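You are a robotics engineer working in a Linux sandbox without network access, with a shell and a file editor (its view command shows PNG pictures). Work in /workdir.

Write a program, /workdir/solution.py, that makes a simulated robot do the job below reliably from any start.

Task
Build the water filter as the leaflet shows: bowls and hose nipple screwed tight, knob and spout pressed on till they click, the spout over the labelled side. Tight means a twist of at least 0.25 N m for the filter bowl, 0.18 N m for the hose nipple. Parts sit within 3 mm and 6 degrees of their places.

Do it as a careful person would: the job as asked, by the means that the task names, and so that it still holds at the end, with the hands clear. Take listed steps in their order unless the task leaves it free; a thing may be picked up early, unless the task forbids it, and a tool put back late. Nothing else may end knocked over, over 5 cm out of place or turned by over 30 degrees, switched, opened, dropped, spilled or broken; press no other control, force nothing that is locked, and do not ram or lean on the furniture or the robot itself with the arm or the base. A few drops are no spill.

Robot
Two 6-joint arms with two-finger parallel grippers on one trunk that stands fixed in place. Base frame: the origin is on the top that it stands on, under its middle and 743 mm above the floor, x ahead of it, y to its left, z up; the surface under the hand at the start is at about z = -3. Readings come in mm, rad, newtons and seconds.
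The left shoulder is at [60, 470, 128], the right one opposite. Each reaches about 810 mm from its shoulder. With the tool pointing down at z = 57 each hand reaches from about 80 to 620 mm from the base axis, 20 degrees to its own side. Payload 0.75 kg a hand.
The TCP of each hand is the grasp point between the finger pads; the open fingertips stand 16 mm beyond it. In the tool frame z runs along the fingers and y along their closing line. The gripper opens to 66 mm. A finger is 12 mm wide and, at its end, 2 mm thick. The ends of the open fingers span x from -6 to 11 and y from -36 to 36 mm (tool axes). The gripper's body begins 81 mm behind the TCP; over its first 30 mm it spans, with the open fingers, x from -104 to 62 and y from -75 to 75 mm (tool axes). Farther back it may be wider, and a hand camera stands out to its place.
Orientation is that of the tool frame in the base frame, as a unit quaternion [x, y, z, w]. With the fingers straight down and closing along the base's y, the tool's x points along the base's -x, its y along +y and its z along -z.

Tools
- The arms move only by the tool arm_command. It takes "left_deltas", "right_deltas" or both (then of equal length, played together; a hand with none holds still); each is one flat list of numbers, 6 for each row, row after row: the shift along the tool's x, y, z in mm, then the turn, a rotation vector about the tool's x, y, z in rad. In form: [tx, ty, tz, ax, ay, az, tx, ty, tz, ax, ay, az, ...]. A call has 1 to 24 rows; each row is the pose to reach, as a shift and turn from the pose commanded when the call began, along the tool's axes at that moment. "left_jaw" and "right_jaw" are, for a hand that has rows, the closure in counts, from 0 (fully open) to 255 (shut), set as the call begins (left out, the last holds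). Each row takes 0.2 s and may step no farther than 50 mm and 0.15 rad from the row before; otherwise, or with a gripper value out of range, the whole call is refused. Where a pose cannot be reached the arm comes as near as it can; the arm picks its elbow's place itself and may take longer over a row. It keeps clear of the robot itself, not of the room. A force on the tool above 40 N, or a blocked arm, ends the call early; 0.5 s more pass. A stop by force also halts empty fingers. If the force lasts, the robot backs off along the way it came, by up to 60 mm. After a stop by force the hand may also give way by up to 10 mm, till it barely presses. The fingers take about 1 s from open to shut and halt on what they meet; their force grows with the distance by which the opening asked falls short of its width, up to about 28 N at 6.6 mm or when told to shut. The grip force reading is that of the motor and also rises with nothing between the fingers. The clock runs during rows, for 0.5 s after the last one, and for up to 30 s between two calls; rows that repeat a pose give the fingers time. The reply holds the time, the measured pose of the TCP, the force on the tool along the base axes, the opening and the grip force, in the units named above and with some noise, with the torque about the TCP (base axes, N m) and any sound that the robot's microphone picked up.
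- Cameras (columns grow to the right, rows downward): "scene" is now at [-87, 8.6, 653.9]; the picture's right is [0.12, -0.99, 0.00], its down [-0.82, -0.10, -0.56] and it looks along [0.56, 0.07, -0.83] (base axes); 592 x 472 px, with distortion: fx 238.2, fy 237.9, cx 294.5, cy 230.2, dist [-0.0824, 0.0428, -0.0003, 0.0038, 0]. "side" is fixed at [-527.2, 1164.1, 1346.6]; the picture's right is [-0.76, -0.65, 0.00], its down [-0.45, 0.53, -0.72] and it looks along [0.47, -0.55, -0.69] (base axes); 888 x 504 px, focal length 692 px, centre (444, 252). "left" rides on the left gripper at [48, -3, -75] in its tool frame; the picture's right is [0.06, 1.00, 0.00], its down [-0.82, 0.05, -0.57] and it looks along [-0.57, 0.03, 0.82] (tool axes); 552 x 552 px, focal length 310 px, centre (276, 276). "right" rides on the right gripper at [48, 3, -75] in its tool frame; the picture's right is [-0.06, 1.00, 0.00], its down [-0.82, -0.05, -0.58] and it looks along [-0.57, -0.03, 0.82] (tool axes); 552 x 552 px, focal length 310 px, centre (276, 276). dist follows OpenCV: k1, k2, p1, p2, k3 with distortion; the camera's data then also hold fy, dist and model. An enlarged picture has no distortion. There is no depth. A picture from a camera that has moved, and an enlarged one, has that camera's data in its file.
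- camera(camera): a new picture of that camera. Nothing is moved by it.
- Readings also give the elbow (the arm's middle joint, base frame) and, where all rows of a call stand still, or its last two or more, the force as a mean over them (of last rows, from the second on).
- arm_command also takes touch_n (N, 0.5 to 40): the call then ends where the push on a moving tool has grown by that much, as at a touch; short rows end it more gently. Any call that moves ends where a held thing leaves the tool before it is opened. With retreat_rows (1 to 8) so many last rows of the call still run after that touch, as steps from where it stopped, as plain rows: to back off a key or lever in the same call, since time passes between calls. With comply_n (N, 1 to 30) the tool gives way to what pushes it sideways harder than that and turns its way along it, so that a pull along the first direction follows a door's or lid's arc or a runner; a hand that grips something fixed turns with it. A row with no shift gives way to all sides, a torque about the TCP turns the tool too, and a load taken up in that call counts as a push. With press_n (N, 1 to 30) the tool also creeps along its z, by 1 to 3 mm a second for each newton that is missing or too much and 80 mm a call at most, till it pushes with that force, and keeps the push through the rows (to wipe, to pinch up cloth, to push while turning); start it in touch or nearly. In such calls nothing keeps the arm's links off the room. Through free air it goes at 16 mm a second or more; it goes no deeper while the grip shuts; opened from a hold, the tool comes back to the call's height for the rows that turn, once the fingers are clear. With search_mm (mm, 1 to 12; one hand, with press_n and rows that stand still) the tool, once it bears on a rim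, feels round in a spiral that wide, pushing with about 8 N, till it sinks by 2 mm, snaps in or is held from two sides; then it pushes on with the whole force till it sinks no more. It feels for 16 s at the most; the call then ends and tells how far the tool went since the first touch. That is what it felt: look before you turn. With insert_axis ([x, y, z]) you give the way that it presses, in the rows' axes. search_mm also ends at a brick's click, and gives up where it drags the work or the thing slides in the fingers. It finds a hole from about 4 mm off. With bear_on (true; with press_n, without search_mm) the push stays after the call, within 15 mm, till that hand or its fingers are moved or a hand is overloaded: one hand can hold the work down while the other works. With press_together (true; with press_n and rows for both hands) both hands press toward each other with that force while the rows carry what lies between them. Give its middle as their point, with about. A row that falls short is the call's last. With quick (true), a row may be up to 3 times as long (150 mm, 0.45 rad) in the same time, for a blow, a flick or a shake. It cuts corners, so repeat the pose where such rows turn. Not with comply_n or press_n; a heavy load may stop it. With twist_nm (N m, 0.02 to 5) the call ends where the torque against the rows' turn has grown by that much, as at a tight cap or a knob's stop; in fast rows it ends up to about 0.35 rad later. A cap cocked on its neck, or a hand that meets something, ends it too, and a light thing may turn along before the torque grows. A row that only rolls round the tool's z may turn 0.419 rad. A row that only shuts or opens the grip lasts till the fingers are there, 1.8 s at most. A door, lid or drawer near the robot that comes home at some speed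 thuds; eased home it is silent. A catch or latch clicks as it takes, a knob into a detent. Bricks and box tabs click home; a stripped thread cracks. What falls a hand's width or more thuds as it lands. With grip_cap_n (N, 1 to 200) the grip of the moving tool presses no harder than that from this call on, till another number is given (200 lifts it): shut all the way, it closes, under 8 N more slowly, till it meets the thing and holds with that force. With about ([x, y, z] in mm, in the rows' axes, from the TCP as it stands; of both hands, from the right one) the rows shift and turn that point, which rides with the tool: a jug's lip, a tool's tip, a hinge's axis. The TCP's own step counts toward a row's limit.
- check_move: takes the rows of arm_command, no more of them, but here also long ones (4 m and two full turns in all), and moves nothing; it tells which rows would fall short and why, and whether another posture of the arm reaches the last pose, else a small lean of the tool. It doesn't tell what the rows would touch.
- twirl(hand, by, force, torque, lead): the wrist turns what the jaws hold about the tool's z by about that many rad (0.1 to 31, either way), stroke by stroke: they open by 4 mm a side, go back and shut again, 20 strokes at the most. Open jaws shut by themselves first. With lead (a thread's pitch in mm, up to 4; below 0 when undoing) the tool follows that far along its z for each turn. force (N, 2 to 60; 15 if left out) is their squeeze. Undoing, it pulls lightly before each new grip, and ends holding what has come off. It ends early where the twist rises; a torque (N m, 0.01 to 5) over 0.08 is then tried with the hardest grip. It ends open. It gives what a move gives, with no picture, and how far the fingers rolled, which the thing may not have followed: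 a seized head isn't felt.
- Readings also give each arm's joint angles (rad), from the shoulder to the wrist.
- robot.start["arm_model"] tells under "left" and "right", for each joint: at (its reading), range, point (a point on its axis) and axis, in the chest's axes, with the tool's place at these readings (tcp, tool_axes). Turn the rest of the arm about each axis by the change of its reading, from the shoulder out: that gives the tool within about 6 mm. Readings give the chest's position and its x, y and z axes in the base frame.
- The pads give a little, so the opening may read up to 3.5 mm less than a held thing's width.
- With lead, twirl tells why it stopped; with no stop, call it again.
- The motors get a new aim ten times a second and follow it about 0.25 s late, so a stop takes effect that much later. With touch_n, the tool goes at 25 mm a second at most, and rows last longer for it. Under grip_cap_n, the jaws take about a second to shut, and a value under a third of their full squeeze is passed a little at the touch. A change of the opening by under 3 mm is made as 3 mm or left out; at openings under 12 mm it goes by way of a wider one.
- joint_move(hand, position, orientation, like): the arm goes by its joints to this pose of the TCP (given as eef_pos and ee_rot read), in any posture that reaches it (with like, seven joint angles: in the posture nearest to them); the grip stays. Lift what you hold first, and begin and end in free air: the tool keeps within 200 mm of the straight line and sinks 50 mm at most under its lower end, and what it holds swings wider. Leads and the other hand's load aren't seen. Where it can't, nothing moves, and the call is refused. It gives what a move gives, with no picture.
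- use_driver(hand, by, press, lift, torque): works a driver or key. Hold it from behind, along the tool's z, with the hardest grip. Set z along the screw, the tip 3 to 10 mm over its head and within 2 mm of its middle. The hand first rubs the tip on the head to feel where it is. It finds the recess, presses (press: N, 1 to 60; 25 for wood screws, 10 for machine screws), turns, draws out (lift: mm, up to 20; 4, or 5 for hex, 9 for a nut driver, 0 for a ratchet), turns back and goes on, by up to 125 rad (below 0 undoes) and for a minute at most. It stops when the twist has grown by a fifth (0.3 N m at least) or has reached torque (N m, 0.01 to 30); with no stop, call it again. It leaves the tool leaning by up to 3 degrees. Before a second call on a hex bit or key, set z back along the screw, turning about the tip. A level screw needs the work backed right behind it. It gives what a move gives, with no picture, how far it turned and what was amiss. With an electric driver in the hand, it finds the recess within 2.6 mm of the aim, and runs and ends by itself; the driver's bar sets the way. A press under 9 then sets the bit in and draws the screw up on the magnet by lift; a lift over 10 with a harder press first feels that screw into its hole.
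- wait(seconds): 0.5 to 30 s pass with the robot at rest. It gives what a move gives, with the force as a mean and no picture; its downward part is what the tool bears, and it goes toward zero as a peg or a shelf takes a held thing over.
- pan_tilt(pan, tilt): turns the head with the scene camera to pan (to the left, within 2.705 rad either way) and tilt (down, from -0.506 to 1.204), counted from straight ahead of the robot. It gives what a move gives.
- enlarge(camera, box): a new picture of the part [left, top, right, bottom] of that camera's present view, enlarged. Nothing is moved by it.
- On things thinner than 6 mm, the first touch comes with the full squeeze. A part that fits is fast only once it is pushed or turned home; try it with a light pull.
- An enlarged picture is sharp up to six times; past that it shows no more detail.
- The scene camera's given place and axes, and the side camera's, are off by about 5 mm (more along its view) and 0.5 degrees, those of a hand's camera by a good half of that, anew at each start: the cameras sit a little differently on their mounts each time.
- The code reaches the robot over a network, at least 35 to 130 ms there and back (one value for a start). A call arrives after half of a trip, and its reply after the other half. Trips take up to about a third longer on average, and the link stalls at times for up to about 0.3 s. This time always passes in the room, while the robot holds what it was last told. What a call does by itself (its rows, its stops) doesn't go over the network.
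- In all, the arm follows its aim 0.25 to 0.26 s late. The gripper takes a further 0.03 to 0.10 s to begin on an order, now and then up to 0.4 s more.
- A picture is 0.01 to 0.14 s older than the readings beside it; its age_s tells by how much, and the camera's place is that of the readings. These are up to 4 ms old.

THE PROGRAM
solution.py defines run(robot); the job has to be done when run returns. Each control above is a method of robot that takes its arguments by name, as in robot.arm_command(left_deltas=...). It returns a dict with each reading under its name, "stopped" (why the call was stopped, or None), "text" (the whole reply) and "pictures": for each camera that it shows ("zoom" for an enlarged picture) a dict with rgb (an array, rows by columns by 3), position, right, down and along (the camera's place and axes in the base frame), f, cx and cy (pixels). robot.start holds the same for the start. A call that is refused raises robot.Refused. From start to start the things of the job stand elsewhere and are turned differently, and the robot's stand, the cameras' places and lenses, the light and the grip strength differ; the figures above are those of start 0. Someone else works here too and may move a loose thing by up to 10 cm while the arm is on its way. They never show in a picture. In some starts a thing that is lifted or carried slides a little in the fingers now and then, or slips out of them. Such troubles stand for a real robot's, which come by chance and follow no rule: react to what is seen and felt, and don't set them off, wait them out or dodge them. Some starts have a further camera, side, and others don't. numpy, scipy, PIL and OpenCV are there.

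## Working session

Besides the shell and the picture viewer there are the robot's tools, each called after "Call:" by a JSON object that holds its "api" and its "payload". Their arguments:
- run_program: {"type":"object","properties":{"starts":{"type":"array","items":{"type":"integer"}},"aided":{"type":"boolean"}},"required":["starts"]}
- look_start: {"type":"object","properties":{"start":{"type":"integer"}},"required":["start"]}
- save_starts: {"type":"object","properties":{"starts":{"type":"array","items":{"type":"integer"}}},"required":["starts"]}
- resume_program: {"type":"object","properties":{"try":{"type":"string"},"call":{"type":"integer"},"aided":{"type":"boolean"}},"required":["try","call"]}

Start 0 reads:
t: 0.0
left_eef_pos: [292.8, 346.5, 356.9]
left_ee_rot: [0.0, 1.0, 0.004, -0.008]
left_force: [0.3, -0.2, 0.4]
left_ft_torque: [0.04, -0.02, 0.0]
left_opening: 66.0
left_gripper_force: 0.1
left_joint angles: [0.487, -0.218, 0.0, 1.367, 0.002, 2.011, 0.487]
left_elbow: [54.0, 473.1, 433.8]
right_eef_pos: [394.4, -470.3, 202.0]
right_ee_rot: [0.002, 1.0, -0.001, -0.01]
right_force: [-0.6, -0.5, 0.1]
right_ft_torque: [0.01, -0.01, 0.0]
right_opening: 66.0
right_gripper_force: 0.0
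right_joint angles: [0.0, -0.066, 0.0, 1.735, -0.002, 1.492, 0.003]
right_elbow: [100.0, -470.1, 431.2]
chest position: [-0.1, 0.1, 127.9]
chest axes: [[1.0, 0.0, 0.0], [0.0, 1.0, 0.0], [0.0, 0.0, 1.0]]
head pan, tilt: [0.117, 0.97]
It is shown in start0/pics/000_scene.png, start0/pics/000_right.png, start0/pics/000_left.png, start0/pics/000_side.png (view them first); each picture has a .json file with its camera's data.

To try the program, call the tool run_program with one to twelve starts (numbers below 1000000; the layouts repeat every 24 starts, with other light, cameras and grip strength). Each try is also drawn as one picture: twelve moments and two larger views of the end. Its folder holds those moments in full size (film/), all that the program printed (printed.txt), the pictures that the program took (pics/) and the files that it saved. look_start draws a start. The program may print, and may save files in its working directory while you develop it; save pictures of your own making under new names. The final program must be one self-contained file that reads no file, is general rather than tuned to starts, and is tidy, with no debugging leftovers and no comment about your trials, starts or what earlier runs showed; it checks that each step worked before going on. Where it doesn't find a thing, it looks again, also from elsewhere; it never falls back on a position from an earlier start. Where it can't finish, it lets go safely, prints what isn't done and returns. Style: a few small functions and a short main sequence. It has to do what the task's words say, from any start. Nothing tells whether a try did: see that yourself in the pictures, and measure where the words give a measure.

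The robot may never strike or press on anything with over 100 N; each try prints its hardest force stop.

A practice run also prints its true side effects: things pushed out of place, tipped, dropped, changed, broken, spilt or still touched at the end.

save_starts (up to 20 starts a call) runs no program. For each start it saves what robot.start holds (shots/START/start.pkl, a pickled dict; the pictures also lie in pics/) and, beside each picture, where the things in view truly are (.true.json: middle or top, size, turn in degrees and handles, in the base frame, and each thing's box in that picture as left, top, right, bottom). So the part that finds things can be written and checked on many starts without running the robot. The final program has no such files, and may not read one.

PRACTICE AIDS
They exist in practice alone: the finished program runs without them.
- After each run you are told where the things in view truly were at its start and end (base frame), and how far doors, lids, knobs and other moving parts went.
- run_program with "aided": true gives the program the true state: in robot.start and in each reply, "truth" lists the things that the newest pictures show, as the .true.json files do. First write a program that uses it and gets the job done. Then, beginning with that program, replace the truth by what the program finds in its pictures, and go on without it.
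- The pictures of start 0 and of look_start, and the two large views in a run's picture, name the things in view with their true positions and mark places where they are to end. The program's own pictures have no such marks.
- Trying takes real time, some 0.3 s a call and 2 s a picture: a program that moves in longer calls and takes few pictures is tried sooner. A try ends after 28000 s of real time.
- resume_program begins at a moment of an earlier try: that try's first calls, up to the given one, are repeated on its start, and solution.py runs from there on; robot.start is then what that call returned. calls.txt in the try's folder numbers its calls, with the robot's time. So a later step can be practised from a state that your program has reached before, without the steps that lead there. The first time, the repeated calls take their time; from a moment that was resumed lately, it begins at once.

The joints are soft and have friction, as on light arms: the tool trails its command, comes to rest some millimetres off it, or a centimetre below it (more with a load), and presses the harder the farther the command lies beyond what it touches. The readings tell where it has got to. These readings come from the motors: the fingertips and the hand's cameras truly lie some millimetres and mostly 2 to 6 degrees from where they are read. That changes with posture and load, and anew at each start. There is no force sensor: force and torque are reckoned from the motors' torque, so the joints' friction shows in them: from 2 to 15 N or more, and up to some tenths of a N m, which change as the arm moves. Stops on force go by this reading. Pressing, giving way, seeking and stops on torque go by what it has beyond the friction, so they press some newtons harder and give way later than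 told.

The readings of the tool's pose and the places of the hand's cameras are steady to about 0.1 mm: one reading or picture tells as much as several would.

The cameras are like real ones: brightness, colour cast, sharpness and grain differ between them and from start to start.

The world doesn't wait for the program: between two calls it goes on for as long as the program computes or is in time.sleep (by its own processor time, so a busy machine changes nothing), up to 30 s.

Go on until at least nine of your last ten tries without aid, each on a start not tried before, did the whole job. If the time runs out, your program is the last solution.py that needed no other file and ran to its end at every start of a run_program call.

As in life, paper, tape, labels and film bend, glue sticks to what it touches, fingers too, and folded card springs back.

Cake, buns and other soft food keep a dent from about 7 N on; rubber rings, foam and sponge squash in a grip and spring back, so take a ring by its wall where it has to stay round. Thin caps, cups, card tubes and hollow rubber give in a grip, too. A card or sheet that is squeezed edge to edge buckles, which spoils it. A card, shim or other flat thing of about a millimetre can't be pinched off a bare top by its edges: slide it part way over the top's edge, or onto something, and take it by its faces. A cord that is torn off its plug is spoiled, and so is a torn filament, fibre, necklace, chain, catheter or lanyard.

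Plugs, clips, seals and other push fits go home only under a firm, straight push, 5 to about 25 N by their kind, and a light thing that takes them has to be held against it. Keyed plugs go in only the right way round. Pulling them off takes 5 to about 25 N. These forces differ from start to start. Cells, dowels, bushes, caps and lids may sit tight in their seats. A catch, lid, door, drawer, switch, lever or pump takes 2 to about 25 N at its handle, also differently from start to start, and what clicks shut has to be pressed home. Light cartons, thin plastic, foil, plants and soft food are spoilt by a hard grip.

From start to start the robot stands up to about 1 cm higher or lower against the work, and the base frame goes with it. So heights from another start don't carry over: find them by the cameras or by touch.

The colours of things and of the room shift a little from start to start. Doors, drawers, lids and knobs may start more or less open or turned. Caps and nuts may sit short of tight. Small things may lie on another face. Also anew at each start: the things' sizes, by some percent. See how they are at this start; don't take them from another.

```bash
cd /workdir; ls -laR . | head -50; for f in start0/pics/*.json; do echo $f; cat $f; echo; done; nproc; free -g; python3 -c "import cv2, scipy, numpy; print(cv2.__version__, scipy.__version__, numpy.__version__)"; pip list 2>/dev/null
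```

```text
.:
total 16
drwxr-xr-x  4 agent agent 4096 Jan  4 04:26 .
drwxr-xr-x 22 root  root  4096 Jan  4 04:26 ..
drwxr-xr-x  2 agent agent 4096 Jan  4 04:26 pics
drwxr-xr-x  3 agent agent 4096 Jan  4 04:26 start0

./pics:
total 8
drwxr-xr-x 2 agent agent 4096 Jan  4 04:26 .
drwxr-xr-x 4 agent agent 4096 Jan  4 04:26 ..

./start0:
total 12
drwxr-xr-x 3 agent agent 4096 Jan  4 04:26 .
drwxr-xr-x 4 agent agent 4096 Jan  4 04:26 ..
drwxr-xr-x 2 agent agent 4096 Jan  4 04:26 pics

./start0/pics:
total 1764
drwxr-xr-x 2 agent agent   4096 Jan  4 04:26 .
drwxr-xr-x 3 agent agent   4096 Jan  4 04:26 ..
-rw-r--r-- 1 agent agent    193 Jan  1  1970 000_left.json
-rw-r--r-- 1 agent agent 426663 Jan  1  1970 000_left.png
-rw-r--r-- 1 agent agent    196 Jan  1  1970 000_right.json
-rw-r--r-- 1 agent agent 314620 Jan  1  1970 000_right.png
-rw-r--r-- 1 agent agent    270 Jan  1  1970 000_scene.json
-rw-r--r-- 1 agent agent 378912 Jan  1  1970 000_scene.png
-rw-r--r-- 1 agent agent    199 Jan  1  1970 000_side.json
-rw-r--r-- 1 agent agent 652637 Jan  1  1970 000_side.png
start0/pics/000_left.json
{"position": [246.6, 342.2, 432.9], "right": [-0.0594, 0.9982, 0.0075], "down": [0.826, 0.045, 0.5619], "along": [0.5606, 0.0395, -0.8272], "f": 309.5, "cx": 276.0, "cy": 276.0, "age_s": 0.038}
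start0/pics/000_right.json
{"position": [348.2, -467.8, 278.6], "right": [0.0634, 0.998, -0.0027], "down": [0.8275, -0.0511, 0.5592], "along": [0.5579, -0.0376, -0.829], "f": 309.5, "cx": 276.0, "cy": 276.0, "age_s": 0.049}
start0/pics/000_scene.json
{"position": [-87.0, 8.6, 653.9], "right": [0.117, -0.9931, 0.0], "down": [-0.8195, -0.0965, -0.5648], "along": [0.561, 0.0661, -0.8252], "f": 238.2, "cx": 294.5, "cy": 230.2, "fy": 237.9, "dist": [-0.0824, 0.0428, -0.0003, 0.0038, 0], "model": "radial", "age_s": 0.045}
start0/pics/000_side.json
{"position": [-527.2, 1164.1, 1346.6], "right": [-0.7641, -0.6451, 0.0], "down": [-0.4453, 0.5275, -0.7235], "along": [0.4667, -0.5529, -0.6903], "f": 692.4, "cx": 444.0, "cy": 252.0, "age_s": 0.088}
2
               total        used        free      shared  buff/cache   available
Mem:               3           0           3           0           0           3
Swap:              0           0           0
4.12.0 1.16.1 2.3.5
```

View /workdir/start0/pics/000_scene.png

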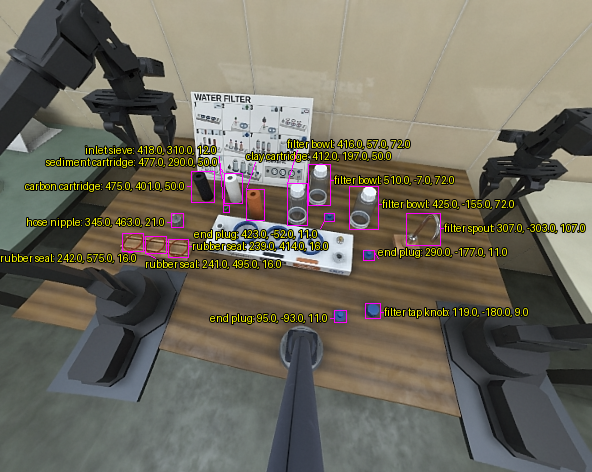

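View /workdir/start0/pics/000_right.png

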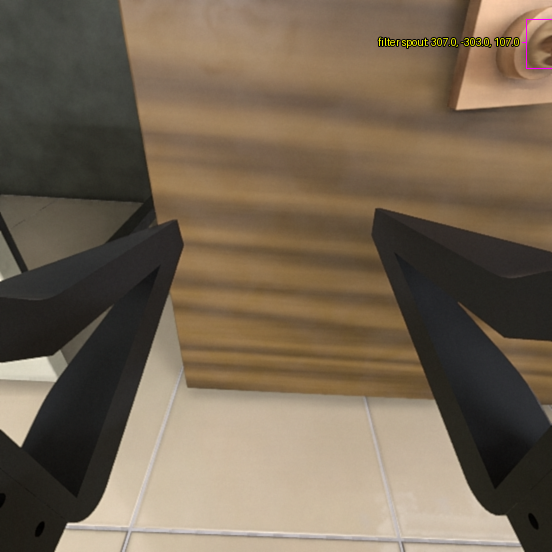

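View /workdir/start0/pics/000_left.png

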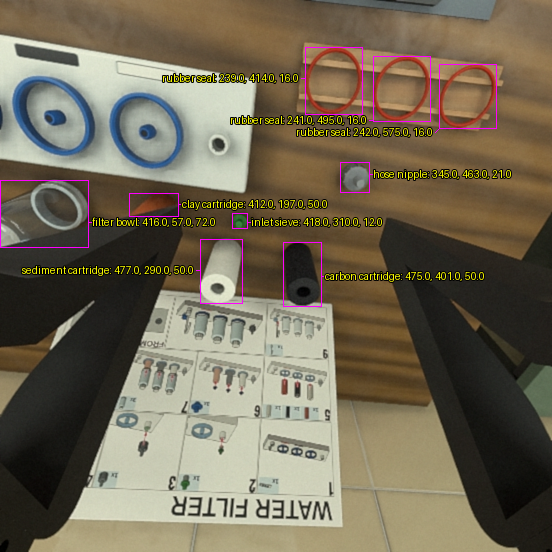

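View /workdir/start0/pics/000_side.png

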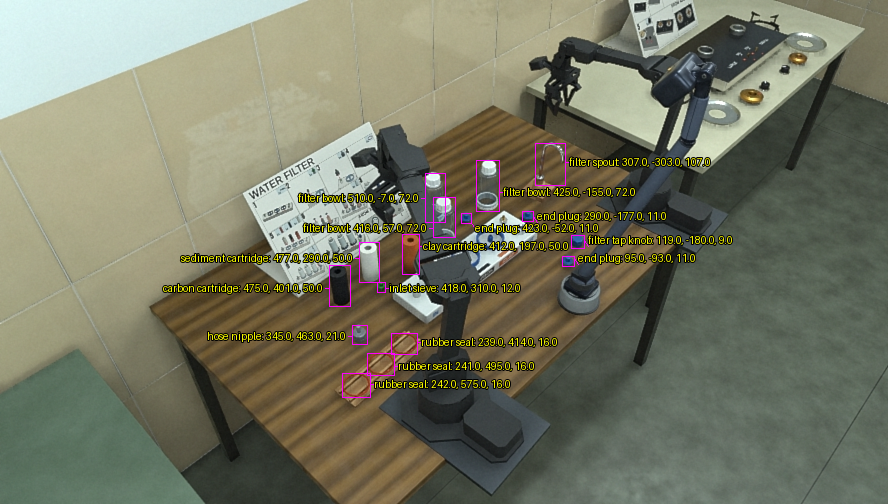

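```bash
cd /workdir; cat > solution.py <<'EOF'
import numpy as np
def run(robot):
    s = robot.start
    for k, v in s.items():
        if k != 'pictures': print(k, v)
    print({k: {a: b for a, b in v.items() if a != 'rgb'} for k, v in s['pictures'].items()})
    r = robot.enlarge(camera='scene', box=[185, 88, 320, 192])
    print(r['text'])
    print({k: {a: b for a, b in v.items() if a != 'rgb'} for k, v in r['pictures'].items()})
    robot.enlarge(camera='left', box=[60, 290, 350, 530])
    robot.enlarge(camera='left', box=[180, 295, 340, 425])
    robot.enlarge(camera='left', box=[180, 400, 340, 530])
    robot.enlarge(camera='scene', box=[205, 205, 365, 285])
    robot.enlarge(camera='scene', box=[280, 155, 450, 265])
    robot.enlarge(camera='scene', box=[110, 160, 280, 270])
    robot.enlarge(camera='left', box=[0, 30, 270, 230])
    robot.enlarge(camera='left', box=[280, 30, 520, 230])
    robot.enlarge(camera='left', box=[120, 160, 380, 320])
EOF
```

```text
(no output)
```

Call:
{"api": "run_program", "payload": {"starts": [0], "aided": true}}

```text
start 0: the program ran to its end; ended at 1 s after 10 calls; force stops 0; side effects: none; picture: runs/001_start0/film.png
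truly, at the start (base frame, mm): rubber seal middle [242.0, 575.0, 16.0], turned -91.0 degrees; sediment cartridge middle [477.0, 290.0, 50.0], turned -60.0 degrees; end plug middle [95.0, -93.0, 11.0], turned -56.0 degrees; rubber seal middle [241.0, 495.0, 16.0], turned -91.0 degrees; carbon cartridge middle [475.0, 401.0, 50.0], turned -105.0 degrees; end plug middle [423.0, -52.0, 11.0], turned -90.0 degrees; rubber seal middle [239.0, 414.0, 16.0], turned -91.0 degrees; clay cartridge middle [412.0, 197.0, 50.0], turned -95.0 degrees; end plug middle [290.0, -177.0, 11.0], turned -107.0 degrees; inlet sieve middle [418.0, 310.0, 12.0], turned -73.0 degrees; filter bowl middle [416.0, 57.0, 72.0], turned -60.0 degrees; filter bowl middle [510.0, -7.0, 72.0], turned -99.0 degrees; filter bowl middle [425.0, -155.0, 72.0], turned -55.0 degrees; hose nipple middle [345.0, 463.0, 21.0], turned -108.0 degrees; filter tap knob middle [119.0, -180.0, 9.0], turned -65.0 degrees; filter spout middle [307.0, -303.0, 107.0], turned -87.0 degrees
truly, at the end (base frame, mm): rubber seal middle [242.0, 575.0, 16.0], turned -91.0 degrees; sediment cartridge middle [477.0, 290.0, 50.0], turned -60.0 degrees; end plug middle [95.0, -93.0, 11.0], turned -56.0 degrees; rubber seal middle [241.0, 495.0, 16.0], turned -91.0 degrees; carbon cartridge middle [475.0, 401.0, 50.0], turned -105.0 degrees; end plug middle [423.0, -52.0, 11.0], turned -90.0 degrees; rubber seal middle [239.0, 414.0, 16.0], turned -91.0 degrees; clay cartridge middle [412.0, 197.0, 50.0], turned -95.0 degrees; end plug middle [290.0, -177.0, 11.0], turned -107.0 degrees; inlet sieve middle [418.0, 310.0, 12.0], turned -73.0 degrees; filter bowl middle [416.0, 57.0, 72.0], turned -60.0 degrees; filter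 bowl middle [510.0, -7.0, 72.0], turned -99.0 degrees; filter bowl middle [425.0, -155.0, 72.0], turned -55.0 degrees; hose nipple middle [345.0, 463.0, 21.0], turned -108.0 degrees; filter tap knob middle [119.0, -180.0, 9.0], turned -65.0 degrees; filter spout middle [307.0, -303.0, 107.0], turned -87.0 degrees
.0, 345.1, 428.7], [294.3, 345.8, 324.0]], 'axis': [[0.0, 0.0, -1.0], [0.4679, 0.8838, 0.0], [0.0, 0.0, 0.0], [0.4679, 0.8838, 0.0], [-0.8063, 0.4268, -0.4095], [0.4686, 0.8834, -0.0018], [0.0166, -0.0067, 0.9998]], 'slides': [False, False, False, False, False, False, False], 'tcp': [292.8, 346.4, 229.0], 'tool_axes': [[-0.9999, 0.0004, 0.0158], [0.0005, 1.0, 0.0067], [-0.0158, 0.0067, -0.9999]]}, 'right': {'at': [0.00052, -0.06545, 0.0, 1.73538, -0.00122, 1.49156, 0.00367], 'range': [[-3.05433, 3.05433], [-1.81514, 1.22173], [0.0, 0.0], [0.03491, 3.10669], [-3.05433, 3.05433], [-1.8326, 2.19911], [-3.05433, 3.05433]], 'point': [[60.0, -470.0, -48.0], [60.0, -470.0, 0.0], [60.0, -470.0, 0.0], [99.8, -470.0, 303.3], [298.8, -469.9, 283.5], [398.3, -469.8, 273.6], [396.2, -470.0, 168.9]], 'axis': [[0.0, 0.0, 1.0], [-0.0005, 1.0, 0.0], [0.0, 0.0, 0.0], [-0.0005, 1.0, 0.0], [0.9951, 0.0005, -0.0989], [-0.0006, 1.0, -0.0013], [-0.0199, -0.0013, -0.9998]], 'slides': [False, False, False, False, False, False, False], 'tcp': [394.4, -470.1, 73.9], 'tool_axes': [[-0.9998, 0.0038, 0.0191], [0.0038, 1.0, -0.0014], [-0.0191, -0.0013, -0.9998]]}}
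{'scene': {'position': array([-87. ,   8.6, 653.9]), 'right': array([ 0.117 , -0.9931,  0.    ]), 'down': array([-0.8195, -0.0965, -0.5648]), 'along': array([ 0.561 ,  0.0661, -0.8252]), 'f': 238.2, 'cx': 294.5, 'cy': 230.2, 'fy': 237.9, 'dist': array([-0.0824,  0.0428, -0.0003,  0.0038,  0.    ]), 'model': 'radial', 'age_s': 0.045}, 'right': {'position': array([ 348.2, -467.8,  278.6]), 'right': array([ 0.0634,  0.998 , -0.0027]), 'down': array([ 0.8275, -0.0511,  0.5592]), 'along': array([ 0.5579, -0.0376, -0.829 ]), 'f': 309.5, 'cx': 276.0, 'cy': 276.0, 'age_s': 0.049}, 'left': {'position': array([246.6, 342.2, 432.9]), 'right': array([-0.0594,  0.9982,  0.0075]), 'down': array([0.826 , 0.045 , 0.5619]), 'along': array([ 0.5606,  0.0395, -0.8272]), 'f': 309.5, 'cx': 276.0, 'cy': 276.0, 'age_s': 0.038}, 'side': {'position': array([-527.2, 1164.1, 1346.6]), 'right': array([-0.7641, -0.6451,  0.    ]), 'down': array([-0.4453,  0.5275, -0.7235]), 'along': array([ 0.4667, -0.5529, -0.6903]), 'f': 692.4, 'cx': 444.0, 'cy': 252.0, 'age_s': 0.088}}
4.23 times; it has an f, cx and cy of its own
{'zoom': {'position': array([-87. ,   8.6, 653.9]), 'right': array([ 0.117 , -0.9931,  0.    ]), 'down': array([-0.8195, -0.0965, -0.5648]), 'along': array([ 0.561 ,  0.0661, -0.8252]), 'f': 1006.5, 'cx': 483.2, 'cy': 631.3, 'age_s': 0.049}}
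```

Call:
{"api": "save_starts", "payload": {"starts": [0,1,2,3,4,5,6,7,8,9,10,11]}}

```text
shots/0: start.pkl, pics/000_scene.true.json, pics/000_right.true.json, pics/000_left.true.json, pics/000_side.true.json
shots/1: start.pkl, pics/000_scene.true.json, pics/000_right.true.json, pics/000_left.true.json, pics/000_side.true.json
shots/2: start.pkl, pics/000_scene.true.json, pics/000_right.true.json, pics/000_left.true.json, pics/000_side.true.json
shots/3: start.pkl, pics/000_scene.true.json, pics/000_right.true.json, pics/000_left.true.json, pics/000_side.true.json
shots/4: start.pkl, pics/000_scene.true.json, pics/000_right.true.json, pics/000_left.true.json, pics/000_side.true.json
shots/5: start.pkl, pics/000_scene.true.json, pics/000_right.true.json, pics/000_left.true.json, pics/000_side.true.json
shots/6: start.pkl, pics/000_scene.true.json, pics/000_right.true.json, pics/000_left.true.json, pics/000_side.true.json
shots/7: start.pkl, pics/000_scene.true.json, pics/000_right.true.json, pics/000_left.true.json, pics/000_side.true.json
shots/8: start.pkl, pics/000_scene.true.json, pics/000_right.true.json, pics/000_left.true.json, pics/000_side.true.json
shots/9: start.pkl, pics/000_scene.true.json, pics/000_right.true.json, pics/000_left.true.json, pics/000_side.true.json
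shots/10: start.pkl, pics/000_scene.true.json, pics/000_right.true.json, pics/000_left.true.json, pics/000_side.true.json
shots/11: start.pkl, pics/000_scene.true.json, pics/000_right.true.json, pics/000_left.true.json, pics/000_side.true.json
```

```bash
cd /workdir; ls -R runs/001_start0 | head -60; cat runs/001_start0/printed.txt | cut -c1-3000; cat runs/001_start0/calls.txt; cat shots/0/pics/000_scene.true.json; df -h /workdir /tmp
```

```text
runs/001_start0:
calls.txt
film
film.png
pics
printed.txt
solution.py

runs/001_start0/film:
00_0s.png
01_0s.png
02_0s.png
03_0s.png
04_0s.png
05_0s.png
06_1s.png
07_1s.png
08_1s.png
09_1s.png
10_1s.png
11_1s.png

runs/001_start0/pics:
000_left.json
000_left.png
000_right.json
000_right.png
000_scene.json
000_scene.png
000_side.json
000_side.png
001_zoom.json
001_zoom.png
002_zoom.json
002_zoom.png
003_zoom.json
003_zoom.png
004_zoom.json
004_zoom.png
005_zoom.json
005_zoom.png
006_zoom.json
006_zoom.png
007_zoom.json
007_zoom.png
008_zoom.json
008_zoom.png
009_zoom.json
009_zoom.png
010_zoom.json
010_zoom.png
stopped None
text t: 0.0
left_eef_pos: [292.8, 346.5, 356.9]
left_ee_rot: [0.0, 1.0, 0.004, -0.008]
left_force: [0.3, -0.2, 0.4]
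left_ft_torque: [0.04, -0.02, 0.0]
left_opening: 66.0
left_gripper_force: 0.1
left_joint angles: [0.487, -0.218, 0.0, 1.367, 0.002, 2.011, 0.487]
left_elbow: [54.0, 473.1, 433.8]
right_eef_pos: [394.4, -470.3, 202.0]
right_ee_rot: [0.002, 1.0, -0.001, -0.01]
right_force: [-0.6, -0.5, 0.1]
right_ft_torque: [0.01, -0.01, 0.0]
right_opening: 66.0
right_gripper_force: 0.0
right_joint angles: [0.0, -0.066, 0.0, 1.735, -0.002, 1.492, 0.003]
right_elbow: [100.0, -470.1, 431.2]
chest position: [-0.1, 0.1, 127.9]
chest axes: [[1.0, 0.0, 0.0], [0.0, 1.0, 0.0], [0.0, 0.0, 1.0]]
head pan, tilt: [0.117, 0.97]
t 0.0
left_eef_pos [292.8, 346.5, 356.9]
left_ee_rot [0.0, 1.0, 0.004, -0.008]
left_force [0.3, -0.2, 0.4]
left_ft_torque [0.04, -0.02, 0.0]
left_opening 66.0
left_gripper_force 0.1
left_joint angles [0.487, -0.218, 0.0, 1.367, 0.002, 2.011, 0.487]
left_elbow [54.0, 473.1, 433.8]
right_eef_pos [394.4, -470.3, 202.0]
right_ee_rot [0.002, 1.0, -0.001, -0.01]
right_force [-0.6, -0.5, 0.1]
right_ft_torque [0.01, -0.01, 0.0]
right_opening 66.0
right_gripper_force 0.0
right_joint angles [0.0, -0.066, 0.0, 1.735, -0.002, 1.492, 0.003]
right_elbow [100.0, -470.1, 431.2]
chest position [-0.1, 0.1, 127.9]
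chest axes [[1.0, 0.0, 0.0], [0.0, 1.0, 0.0], [0.0, 0.0, 1.0]]
head pan, tilt [0.117, 0.97]
truth [{'name': 'rubber seal', 'centre': [242.0, 575.0, 16.0], 'size': [65.0, 65.0, 4.0], 'yaw': -91.0, 'tilt': 0, 'foot_top_z': [14.0, 18.0]}, {'name': 'sediment cartridge', 'centre': [477.0, 290.0, 50.0], 'size': [45.0, 45.0, 106.0], 'yaw': -60.0, 'tilt': 0, 'foot_top_z': [-3.0, 104.0]}, {'name': 'end plug', 'centre': [95.0, -93.0, 11.0], 'size': [32.0, 32.0, 27.0], 'yaw': -56.0, 'tilt': 0, 'foot_top_z': [-3.0, 24.0]}, {'name': 'rubber seal', 'centre': [241.0, 495.0, 16.0], 'size': [65.0, 65.0, 4.0], 'yaw': -91.0, 'tilt': 0, 'foot_top_z': [14.0, 18.0]}, {'name': 'carbon cartridge', 'centre': [475.0, 401.0, 50.0], 'size': [45.0, 45.0, 106.0], 'yaw': -105.0, 'tilt': 0, 'foot_top_z': [-3.0, 104.0]}, {'name': 'end plug', 'centre': [423.0, -52.0, 11.0], 'size': [32.0, 32.0, 27.0], 'yaw': -90.0, 'tilt': 0, 'foot_top_z': [-3.0, 24.0]}, {'name': 'rubber seal', 'centre': [239.0, 414.0, 16.0], 'size': [65.0, 65.0, 4.0], 'yaw': -91.0, 'tilt': 0, 'foot_top_z': [14.0, 18.0]}, {'name': 'clay cartridge', 'centre': [412.0, 197.0, 50.0], 'size': [45.0, 45.0, 106.0], 'yaw': -95.0, 'tilt': 0, 'foot_top_z': [-3.0, 104.0]}, {'name': 'end plug', 'centre': [290.0, -177.0, 11.0], 'size': [32.0, 32.0, 27.0], 'yaw': -107.0, 'tilt': 0, 'foot_top_z': [-3.0, 24.0]}, {'name': 'inlet sieve', 'centre': [418.0, 310.0, 12.0], 'size': [21.0, 21.0, 29.0], 'yaw': -73.0, 'tilt': 0, 'foot_top_z': [-3.0, 26.0]}, {'name': 'filter bowl', 'centre': [416.0, 57.0, 72.0], 'size': [66.0, 66.0, 149.0], 'yaw': -60.0, 'tilt': 0, 'foot_top_z': [-3.0, 146.0]}, {'name': 'filter bowl', 'centre': [510.0, -7.0, 72.0], 'size': [66.0, 66.0, 149.0], 'yaw': -99.0, 'tilt': 0, 'foot_top_z': [-3.0, 146.0]}, {'name': 'filter bowl', 'centre':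 [425.0, -155.0, 72.0], 'size': [66.0, 66.0, 149.0], 'yaw': -55.0, 'tilt': 0, 'foot_top_z': [-3.0, 146.0]}, {'name': 'hose nipple', 'centre': [345.0, 463.0, 21.0], 'size': [32.0, 32.0, 47.0], 'yaw': -108.0, 'tilt': 0, 'foot_top_z': [-3.0, 44.0]}, {'name': 'filter tap knob', 'centre': [119.0, -180.0, 9.0], 'size': [32.0, 32.0, 23.0], 'yaw': -65.0, 'tilt': 0, 'foot_top_z': [-3.0, 21.0]}, {'name': 'filter spout', 'centre': [307.0, -303.0, 107.0], 'size': [26.0, 83.0, 178.0], 'yaw': -87.0, 'tilt': 2, 'foot_top_z': [17.0, 197.0]}]
arm_model {'left': {'at': [0.48677, -0.21782, 0.0, 1.36659, 0.00209, 2.01062, 0.48642], 'range': [[-3.05433, 3.05433], [-1.81514, 1.22173], [0.0, 0.0], [0.03491, 3.10669], [-3.05433, 3.05433], [-1.8326, 2.19911], [-3.05433, 3.05433]], 'point': [[60.0, 470.0, -48.0], [60.0, 470.0, 0.0], [60.0, 470.0, 0.0], [54.1, 473.1, 305.8], [215.4, 387.8, 387.7], [296.0, 345.1, 428.7], [294.3, 345.8, 324.0]], 'axis': [[0.0, 0.0, -1.0], [0.4679, 0.8838, 0.0], [0.0, 0.0, 0.0], [0.4679, 0.8838, 0.0], [-0.8063, 0.4268, -0.4095], [0.4686, 0.8834, -0.0018], [0.0166, -0.0067, 0.9998]], 'slides': [False, False, False, False, False, False, False], 'tcp': [292.8, 346.4, 229.0], 'tool_axes': [[-0.9999, 0.0004, 0.0158], [0.0005, 1.0, 0.0067], [-0.0158, 0.0067, -0.9999]]}, 'right': {'at': [0.00052, -0.06545, 0.0, 1.73538, -0.00122, 1.49156, 0.00367], 'range': [[-3.05433, 3.05433], [-1.81514, 1.22173], [0.0, 0.0], [0.03491, 3.10669], [-3.05433, 3.05433], [-1.8326, 2.19911], [-3.05433, 3.05433]], 'point': [[60.0, -470.0, -48.0], [60.0, -470.0, 0.0], [60.0, -470.0, 0.0], [99.8, -470.0, 303.3], [298.8, -469.9, 283.5], [398.3, -469.8, 273.6], [396.2, -470.0, 168.9]], 'axis': [[0.0, 0.0, 1.0], [-0.0005, 1.0, 0.0], [0.0, 0.0, 0.0], [-0.0005, 1.0, 0.0], [0.9951, 0.0005, -0.0989], [-0.0006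, 1.0, -0.0013], [-0.0199, -0.0013, -0.9998]], 'slides': [False, False, False, False, False, False, False], 'tcp': [394.4, -470.1, 73.9], 'tool_axes': [[-0.9998, 0.0038, 0.0191], [0.0038, 1.0, -0.0014], [-0.0191, -0.0013, -0.9998]]}}
{'scene': {'position': array([-87. ,   8.6, 653.9]), 'right': array([ 0.117 , -0.9931,  0.    ]), 'down': array([-0.8195, -0.0965, -0.5648]), 'along': array([ 0.561 ,  0.0661, -0.8252]), 'f': 238.2, 'cx': 294.5, 'cy': 230.2, 'fy': 237.9, 'dist': array([-0.0824,  0.0428, -0.0003,  0.0038,  0.    ]), 'model': 'radial', 'age_s': 0.045}, 'right': {'position': array([ 348.2, -467.8,  278.6]), 'right': array([ 0.0634,  0.998 , -0.0027]), 'down': array([ 0.8275, -0.0511,  0.5592]), 'along': array([ 0.5579, -0.0376, -0.829 ]), 'f': 309.5, 'cx': 276.0, 'cy': 276.0, 'age_s': 0.049}, 'left': {'position': array([246.6, 342.2, 432.9]), 'right': array([-0.0594,  0.9982,  0.0075]), 'down': array([0.826 , 0.045 , 0.5619]), 'along': array([ 0.5606,  0.0395, -0.8272]), 'f': 309.5, 'cx': 276.0, 'cy': 276.0, 'age_s': 0.038}, 'side': {'position': array([-527.2, 1164.1, 1346.6]), 'right': array([-0.7641, -0.6451,  0.    ]), 'down': array([-0.4453,  0.5275, -0.7235]), 'along': array([ 0.4667, -0.5529, -0.6903]), 'f': 692.4, 'cx': 444.0, 'cy': 252.0, 'age_s': 0.088}}
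4.23 times; it has an f, cx and cy of its own
{'zoom': {'position': array([-87. ,   8.6, 653.9]), 'right': array([ 0.117 , -0.9931,  0.    ]), 'down': array([-0.8195, -0.0965, -0.5648]), 'along': array([ 0.561 ,  0.0661, -0.8252]), 'f': 1006.5, 'cx': 483.2, 'cy': 631.3, 'age_s': 0.049}}
1 0.1 s enlarge
2 0.1 s enlarge
3 0.2 s enlarge
4 0.3 s enlarge
5 0.4 s enlarge
6 0.4 s enlarge
7 0.5 s enlarge
8 0.6 s enlarge
9 0.7 s enlarge
10 0.7 s enlarge
{"time_s": 0.0, "things": [{"name": "rubber seal", "centre": [242.0, 575.0, 16.0], "size": [65.0, 65.0, 4.0], "yaw": -91.0, "tilt": 0, "foot_top_z": [14.0, 18.0], "box": [122, 233, 143, 251]}, {"name": "sediment cartridge", "centre": [477.0, 290.0, 50.0], "size": [45.0, 45.0, 106.0], "yaw": -60.0, "tilt": 0, "foot_top_z": [-3.0, 104.0], "box": [224, 173, 242, 203]}, {"name": "end plug", "centre": [95.0, -93.0, 11.0], "size": [32.0, 32.0, 27.0], "yaw": -56.0, "tilt": 0, "foot_top_z": [-3.0, 24.0], "box": [334, 310, 346, 322]}, {"name": "rubber seal", "centre": [241.0, 495.0, 16.0], "size": [65.0, 65.0, 4.0], "yaw": -91.0, "tilt": 0, "foot_top_z": [14.0, 18.0], "box": [145, 236, 166, 253]}, {"name": "carbon cartridge", "centre": [475.0, 401.0, 50.0], "size": [45.0, 45.0, 106.0], "yaw": -105.0, "tilt": 0, "foot_top_z": [-3.0, 104.0], "box": [191, 171, 214, 202]}, {"name": "end plug", "centre": [423.0, -52.0, 11.0], "size": [32.0, 32.0, 27.0], "yaw": -90.0, "tilt": 0, "foot_top_z": [-3.0, 24.0], "box": [324, 213, 334, 221]}, {"name": "rubber seal", "centre": [239.0, 414.0, 16.0], "size": [65.0, 65.0, 4.0], "yaw": -91.0, "tilt": 0, "foot_top_z": [14.0, 18.0], "box": [168, 239, 188, 257]}, {"name": "clay cartridge", "centre": [412.0, 197.0, 50.0], "size": [45.0, 45.0, 106.0], "yaw": -95.0, "tilt": 0, "foot_top_z": [-3.0, 104.0], "box":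 [246, 189, 264, 220]}, {"name": "end plug", "centre": [290.0, -177.0, 11.0], "size": [32.0, 32.0, 27.0], "yaw": -107.0, "tilt": 0, "foot_top_z": [-3.0, 24.0], "box": [363, 250, 374, 260]}, {"name": "inlet sieve", "centre": [418.0, 310.0, 12.0], "size": [21.0, 21.0, 29.0], "yaw": -73.0, "tilt": 0, "foot_top_z": [-3.0, 26.0], "box": [223, 205, 229, 212]}, {"name": "filter bowl", "centre": [416.0, 57.0, 72.0], "size": [66.0, 66.0, 149.0], "yaw": -60.0, "tilt": 0, "foot_top_z": [-3.0, 146.0], "box": [287, 183, 307, 225]}, {"name": "filter bowl", "centre": [510.0, -7.0, 72.0], "size": [66.0, 66.0, 149.0], "yaw": -99.0, "tilt": 0, "foot_top_z": [-3.0, 146.0], "box": [308, 164, 330, 205]}, {"name": "filter bowl", "centre": [425.0, -155.0, 72.0], "size": [66.0, 66.0, 149.0], "yaw": -55.0, "tilt": 0, "foot_top_z": [-3.0, 146.0], "box": [349, 186, 378, 229]}, {"name": "hose nipple", "centre": [345.0, 463.0, 21.0], "size": [32.0, 32.0, 47.0], "yaw": -108.0, "tilt": 0, "foot_top_z": [-3.0, 44.0], "box": [171, 213, 183, 227]}, {"name": "filter tap knob", "centre": [119.0, -180.0, 9.0], "size": [32.0, 32.0, 23.0], "yaw": -65.0, "tilt": 0, "foot_top_z": [-3.0, 21.0], "box": [365, 303, 380, 318]}, {"name": "filter spout", "centre": [307.0, -303.0, 107.0], "size": [26.0, 83.0, 178.0], "yaw": -87.0, "tilt": 2, "foot_top_z": [17.0, 197.0], "box": [406, 213, 440, 245]}]}Filesystem      Size  Used Avail Use% Mounted on
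/dev/vda        252G  1.4G   80G   2% /
/dev/vda        252G  1.4G   80G   2% /
```

View /workdir/runs/001_start0/pics/001_zoom.png

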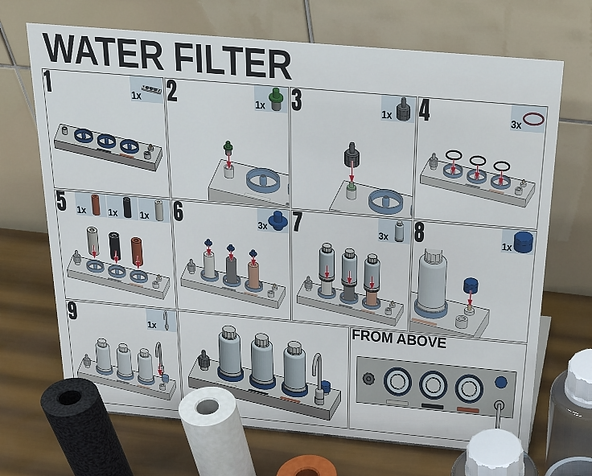

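```bash
cd /workdir; mkdir -p tmp; python3 -c "
from PIL import Image
ims=[Image.open(f'runs/001_start0/pics/00{i}_zoom.png').rotate(180) for i in (2,3,4)]
print([i.size for i in ims])
ims[0].resize((ims[0].width*2,ims[0].height*2),Image.LANCZOS).save('tmp/a.png')
"
```

```text
[(552, 552), (552, 552), (552, 552)]
```

View /workdir/tmp/a.png

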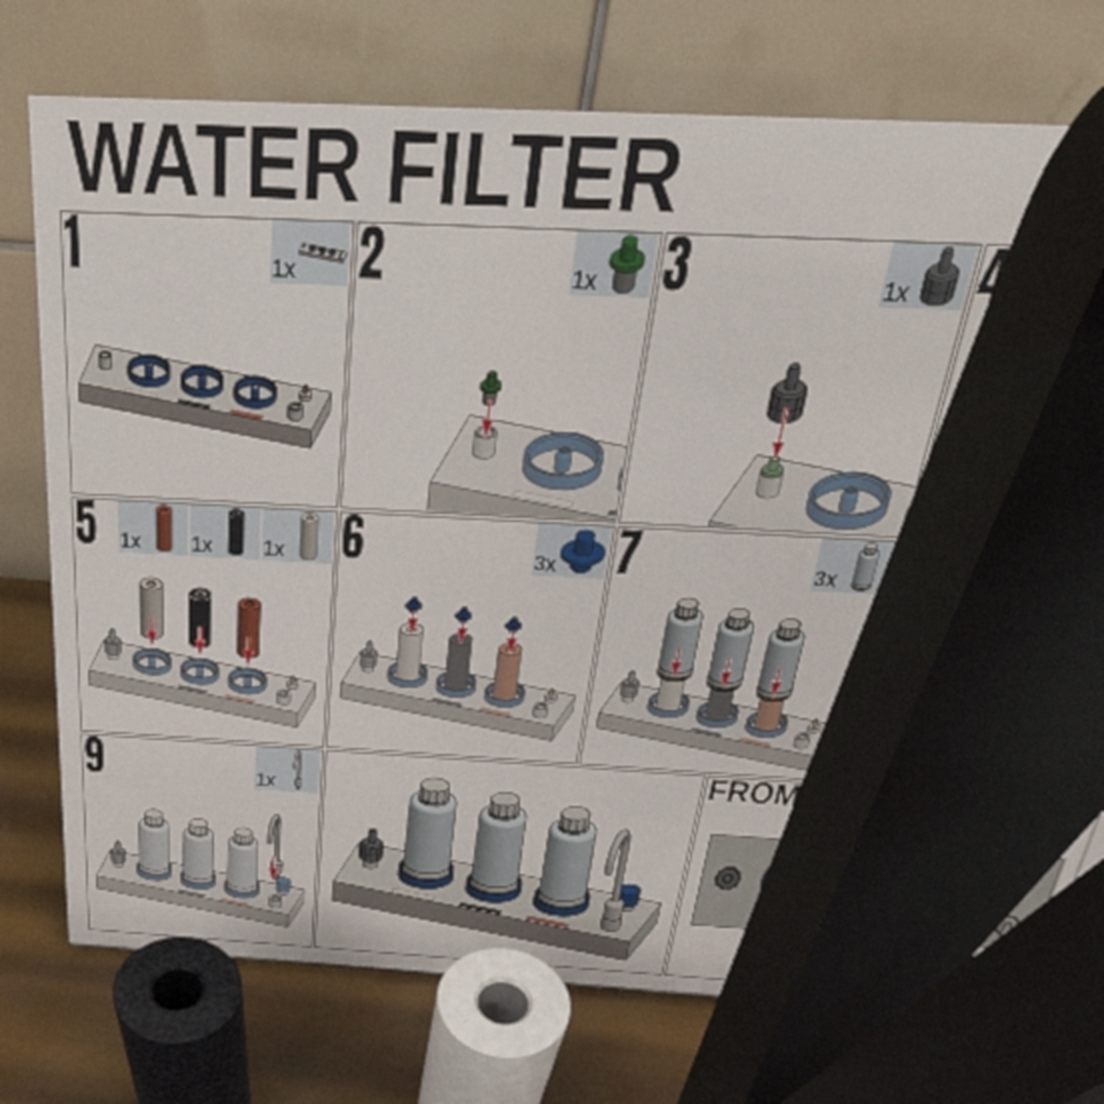

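```bash
cd /workdir; cat > mont.py <<'EOF'
import sys
from PIL import Image, ImageDraw
def mont(files, out, cols=3, w=None, label=True):
    ims=[Image.open(f).convert('RGB') if isinstance(f,str) else Image.fromarray(f) for f in files]
    if w: ims=[i.resize((w,int(i.height*w/i.width)),Image.LANCZOS) for i in ims]
    W=max(i.width for i in ims); H=max(i.height for i in ims)
    rows=(len(ims)+cols-1)//cols
    M=Image.new('RGB',(W*cols,H*rows))
    for k,i in enumerate(ims):
        M.paste(i,((k%cols)*W,(k//cols)*H))
        if label and isinstance(files[k],str):
            ImageDraw.Draw(M).text(((k%cols)*W+3,(k//cols)*H+3),'/'.join(files[k].split('/')[-3:]),fill=(255,255,0))
    M.save(out)
if __name__=='__main__':
    mont(sys.argv[4:],sys.argv[1],int(sys.argv[2]),int(sys.argv[3]) or None)
EOF
python3 mont.py tmp/a.png 3 0 runs/001_start0/pics/{005,006,007,008,009,010}_zoom.png
python3 mont.py tmp/b.png 3 0 shots/{1,2,3,4,5,6}/pics/000_scene.png; ls shots/1/pics
```

```text
000_left.json
000_left.png
000_left.true.json
000_right.json
000_right.png
000_right.true.json
000_scene.json
000_scene.png
000_scene.true.json
000_side.json
000_side.png
000_side.true.json
```

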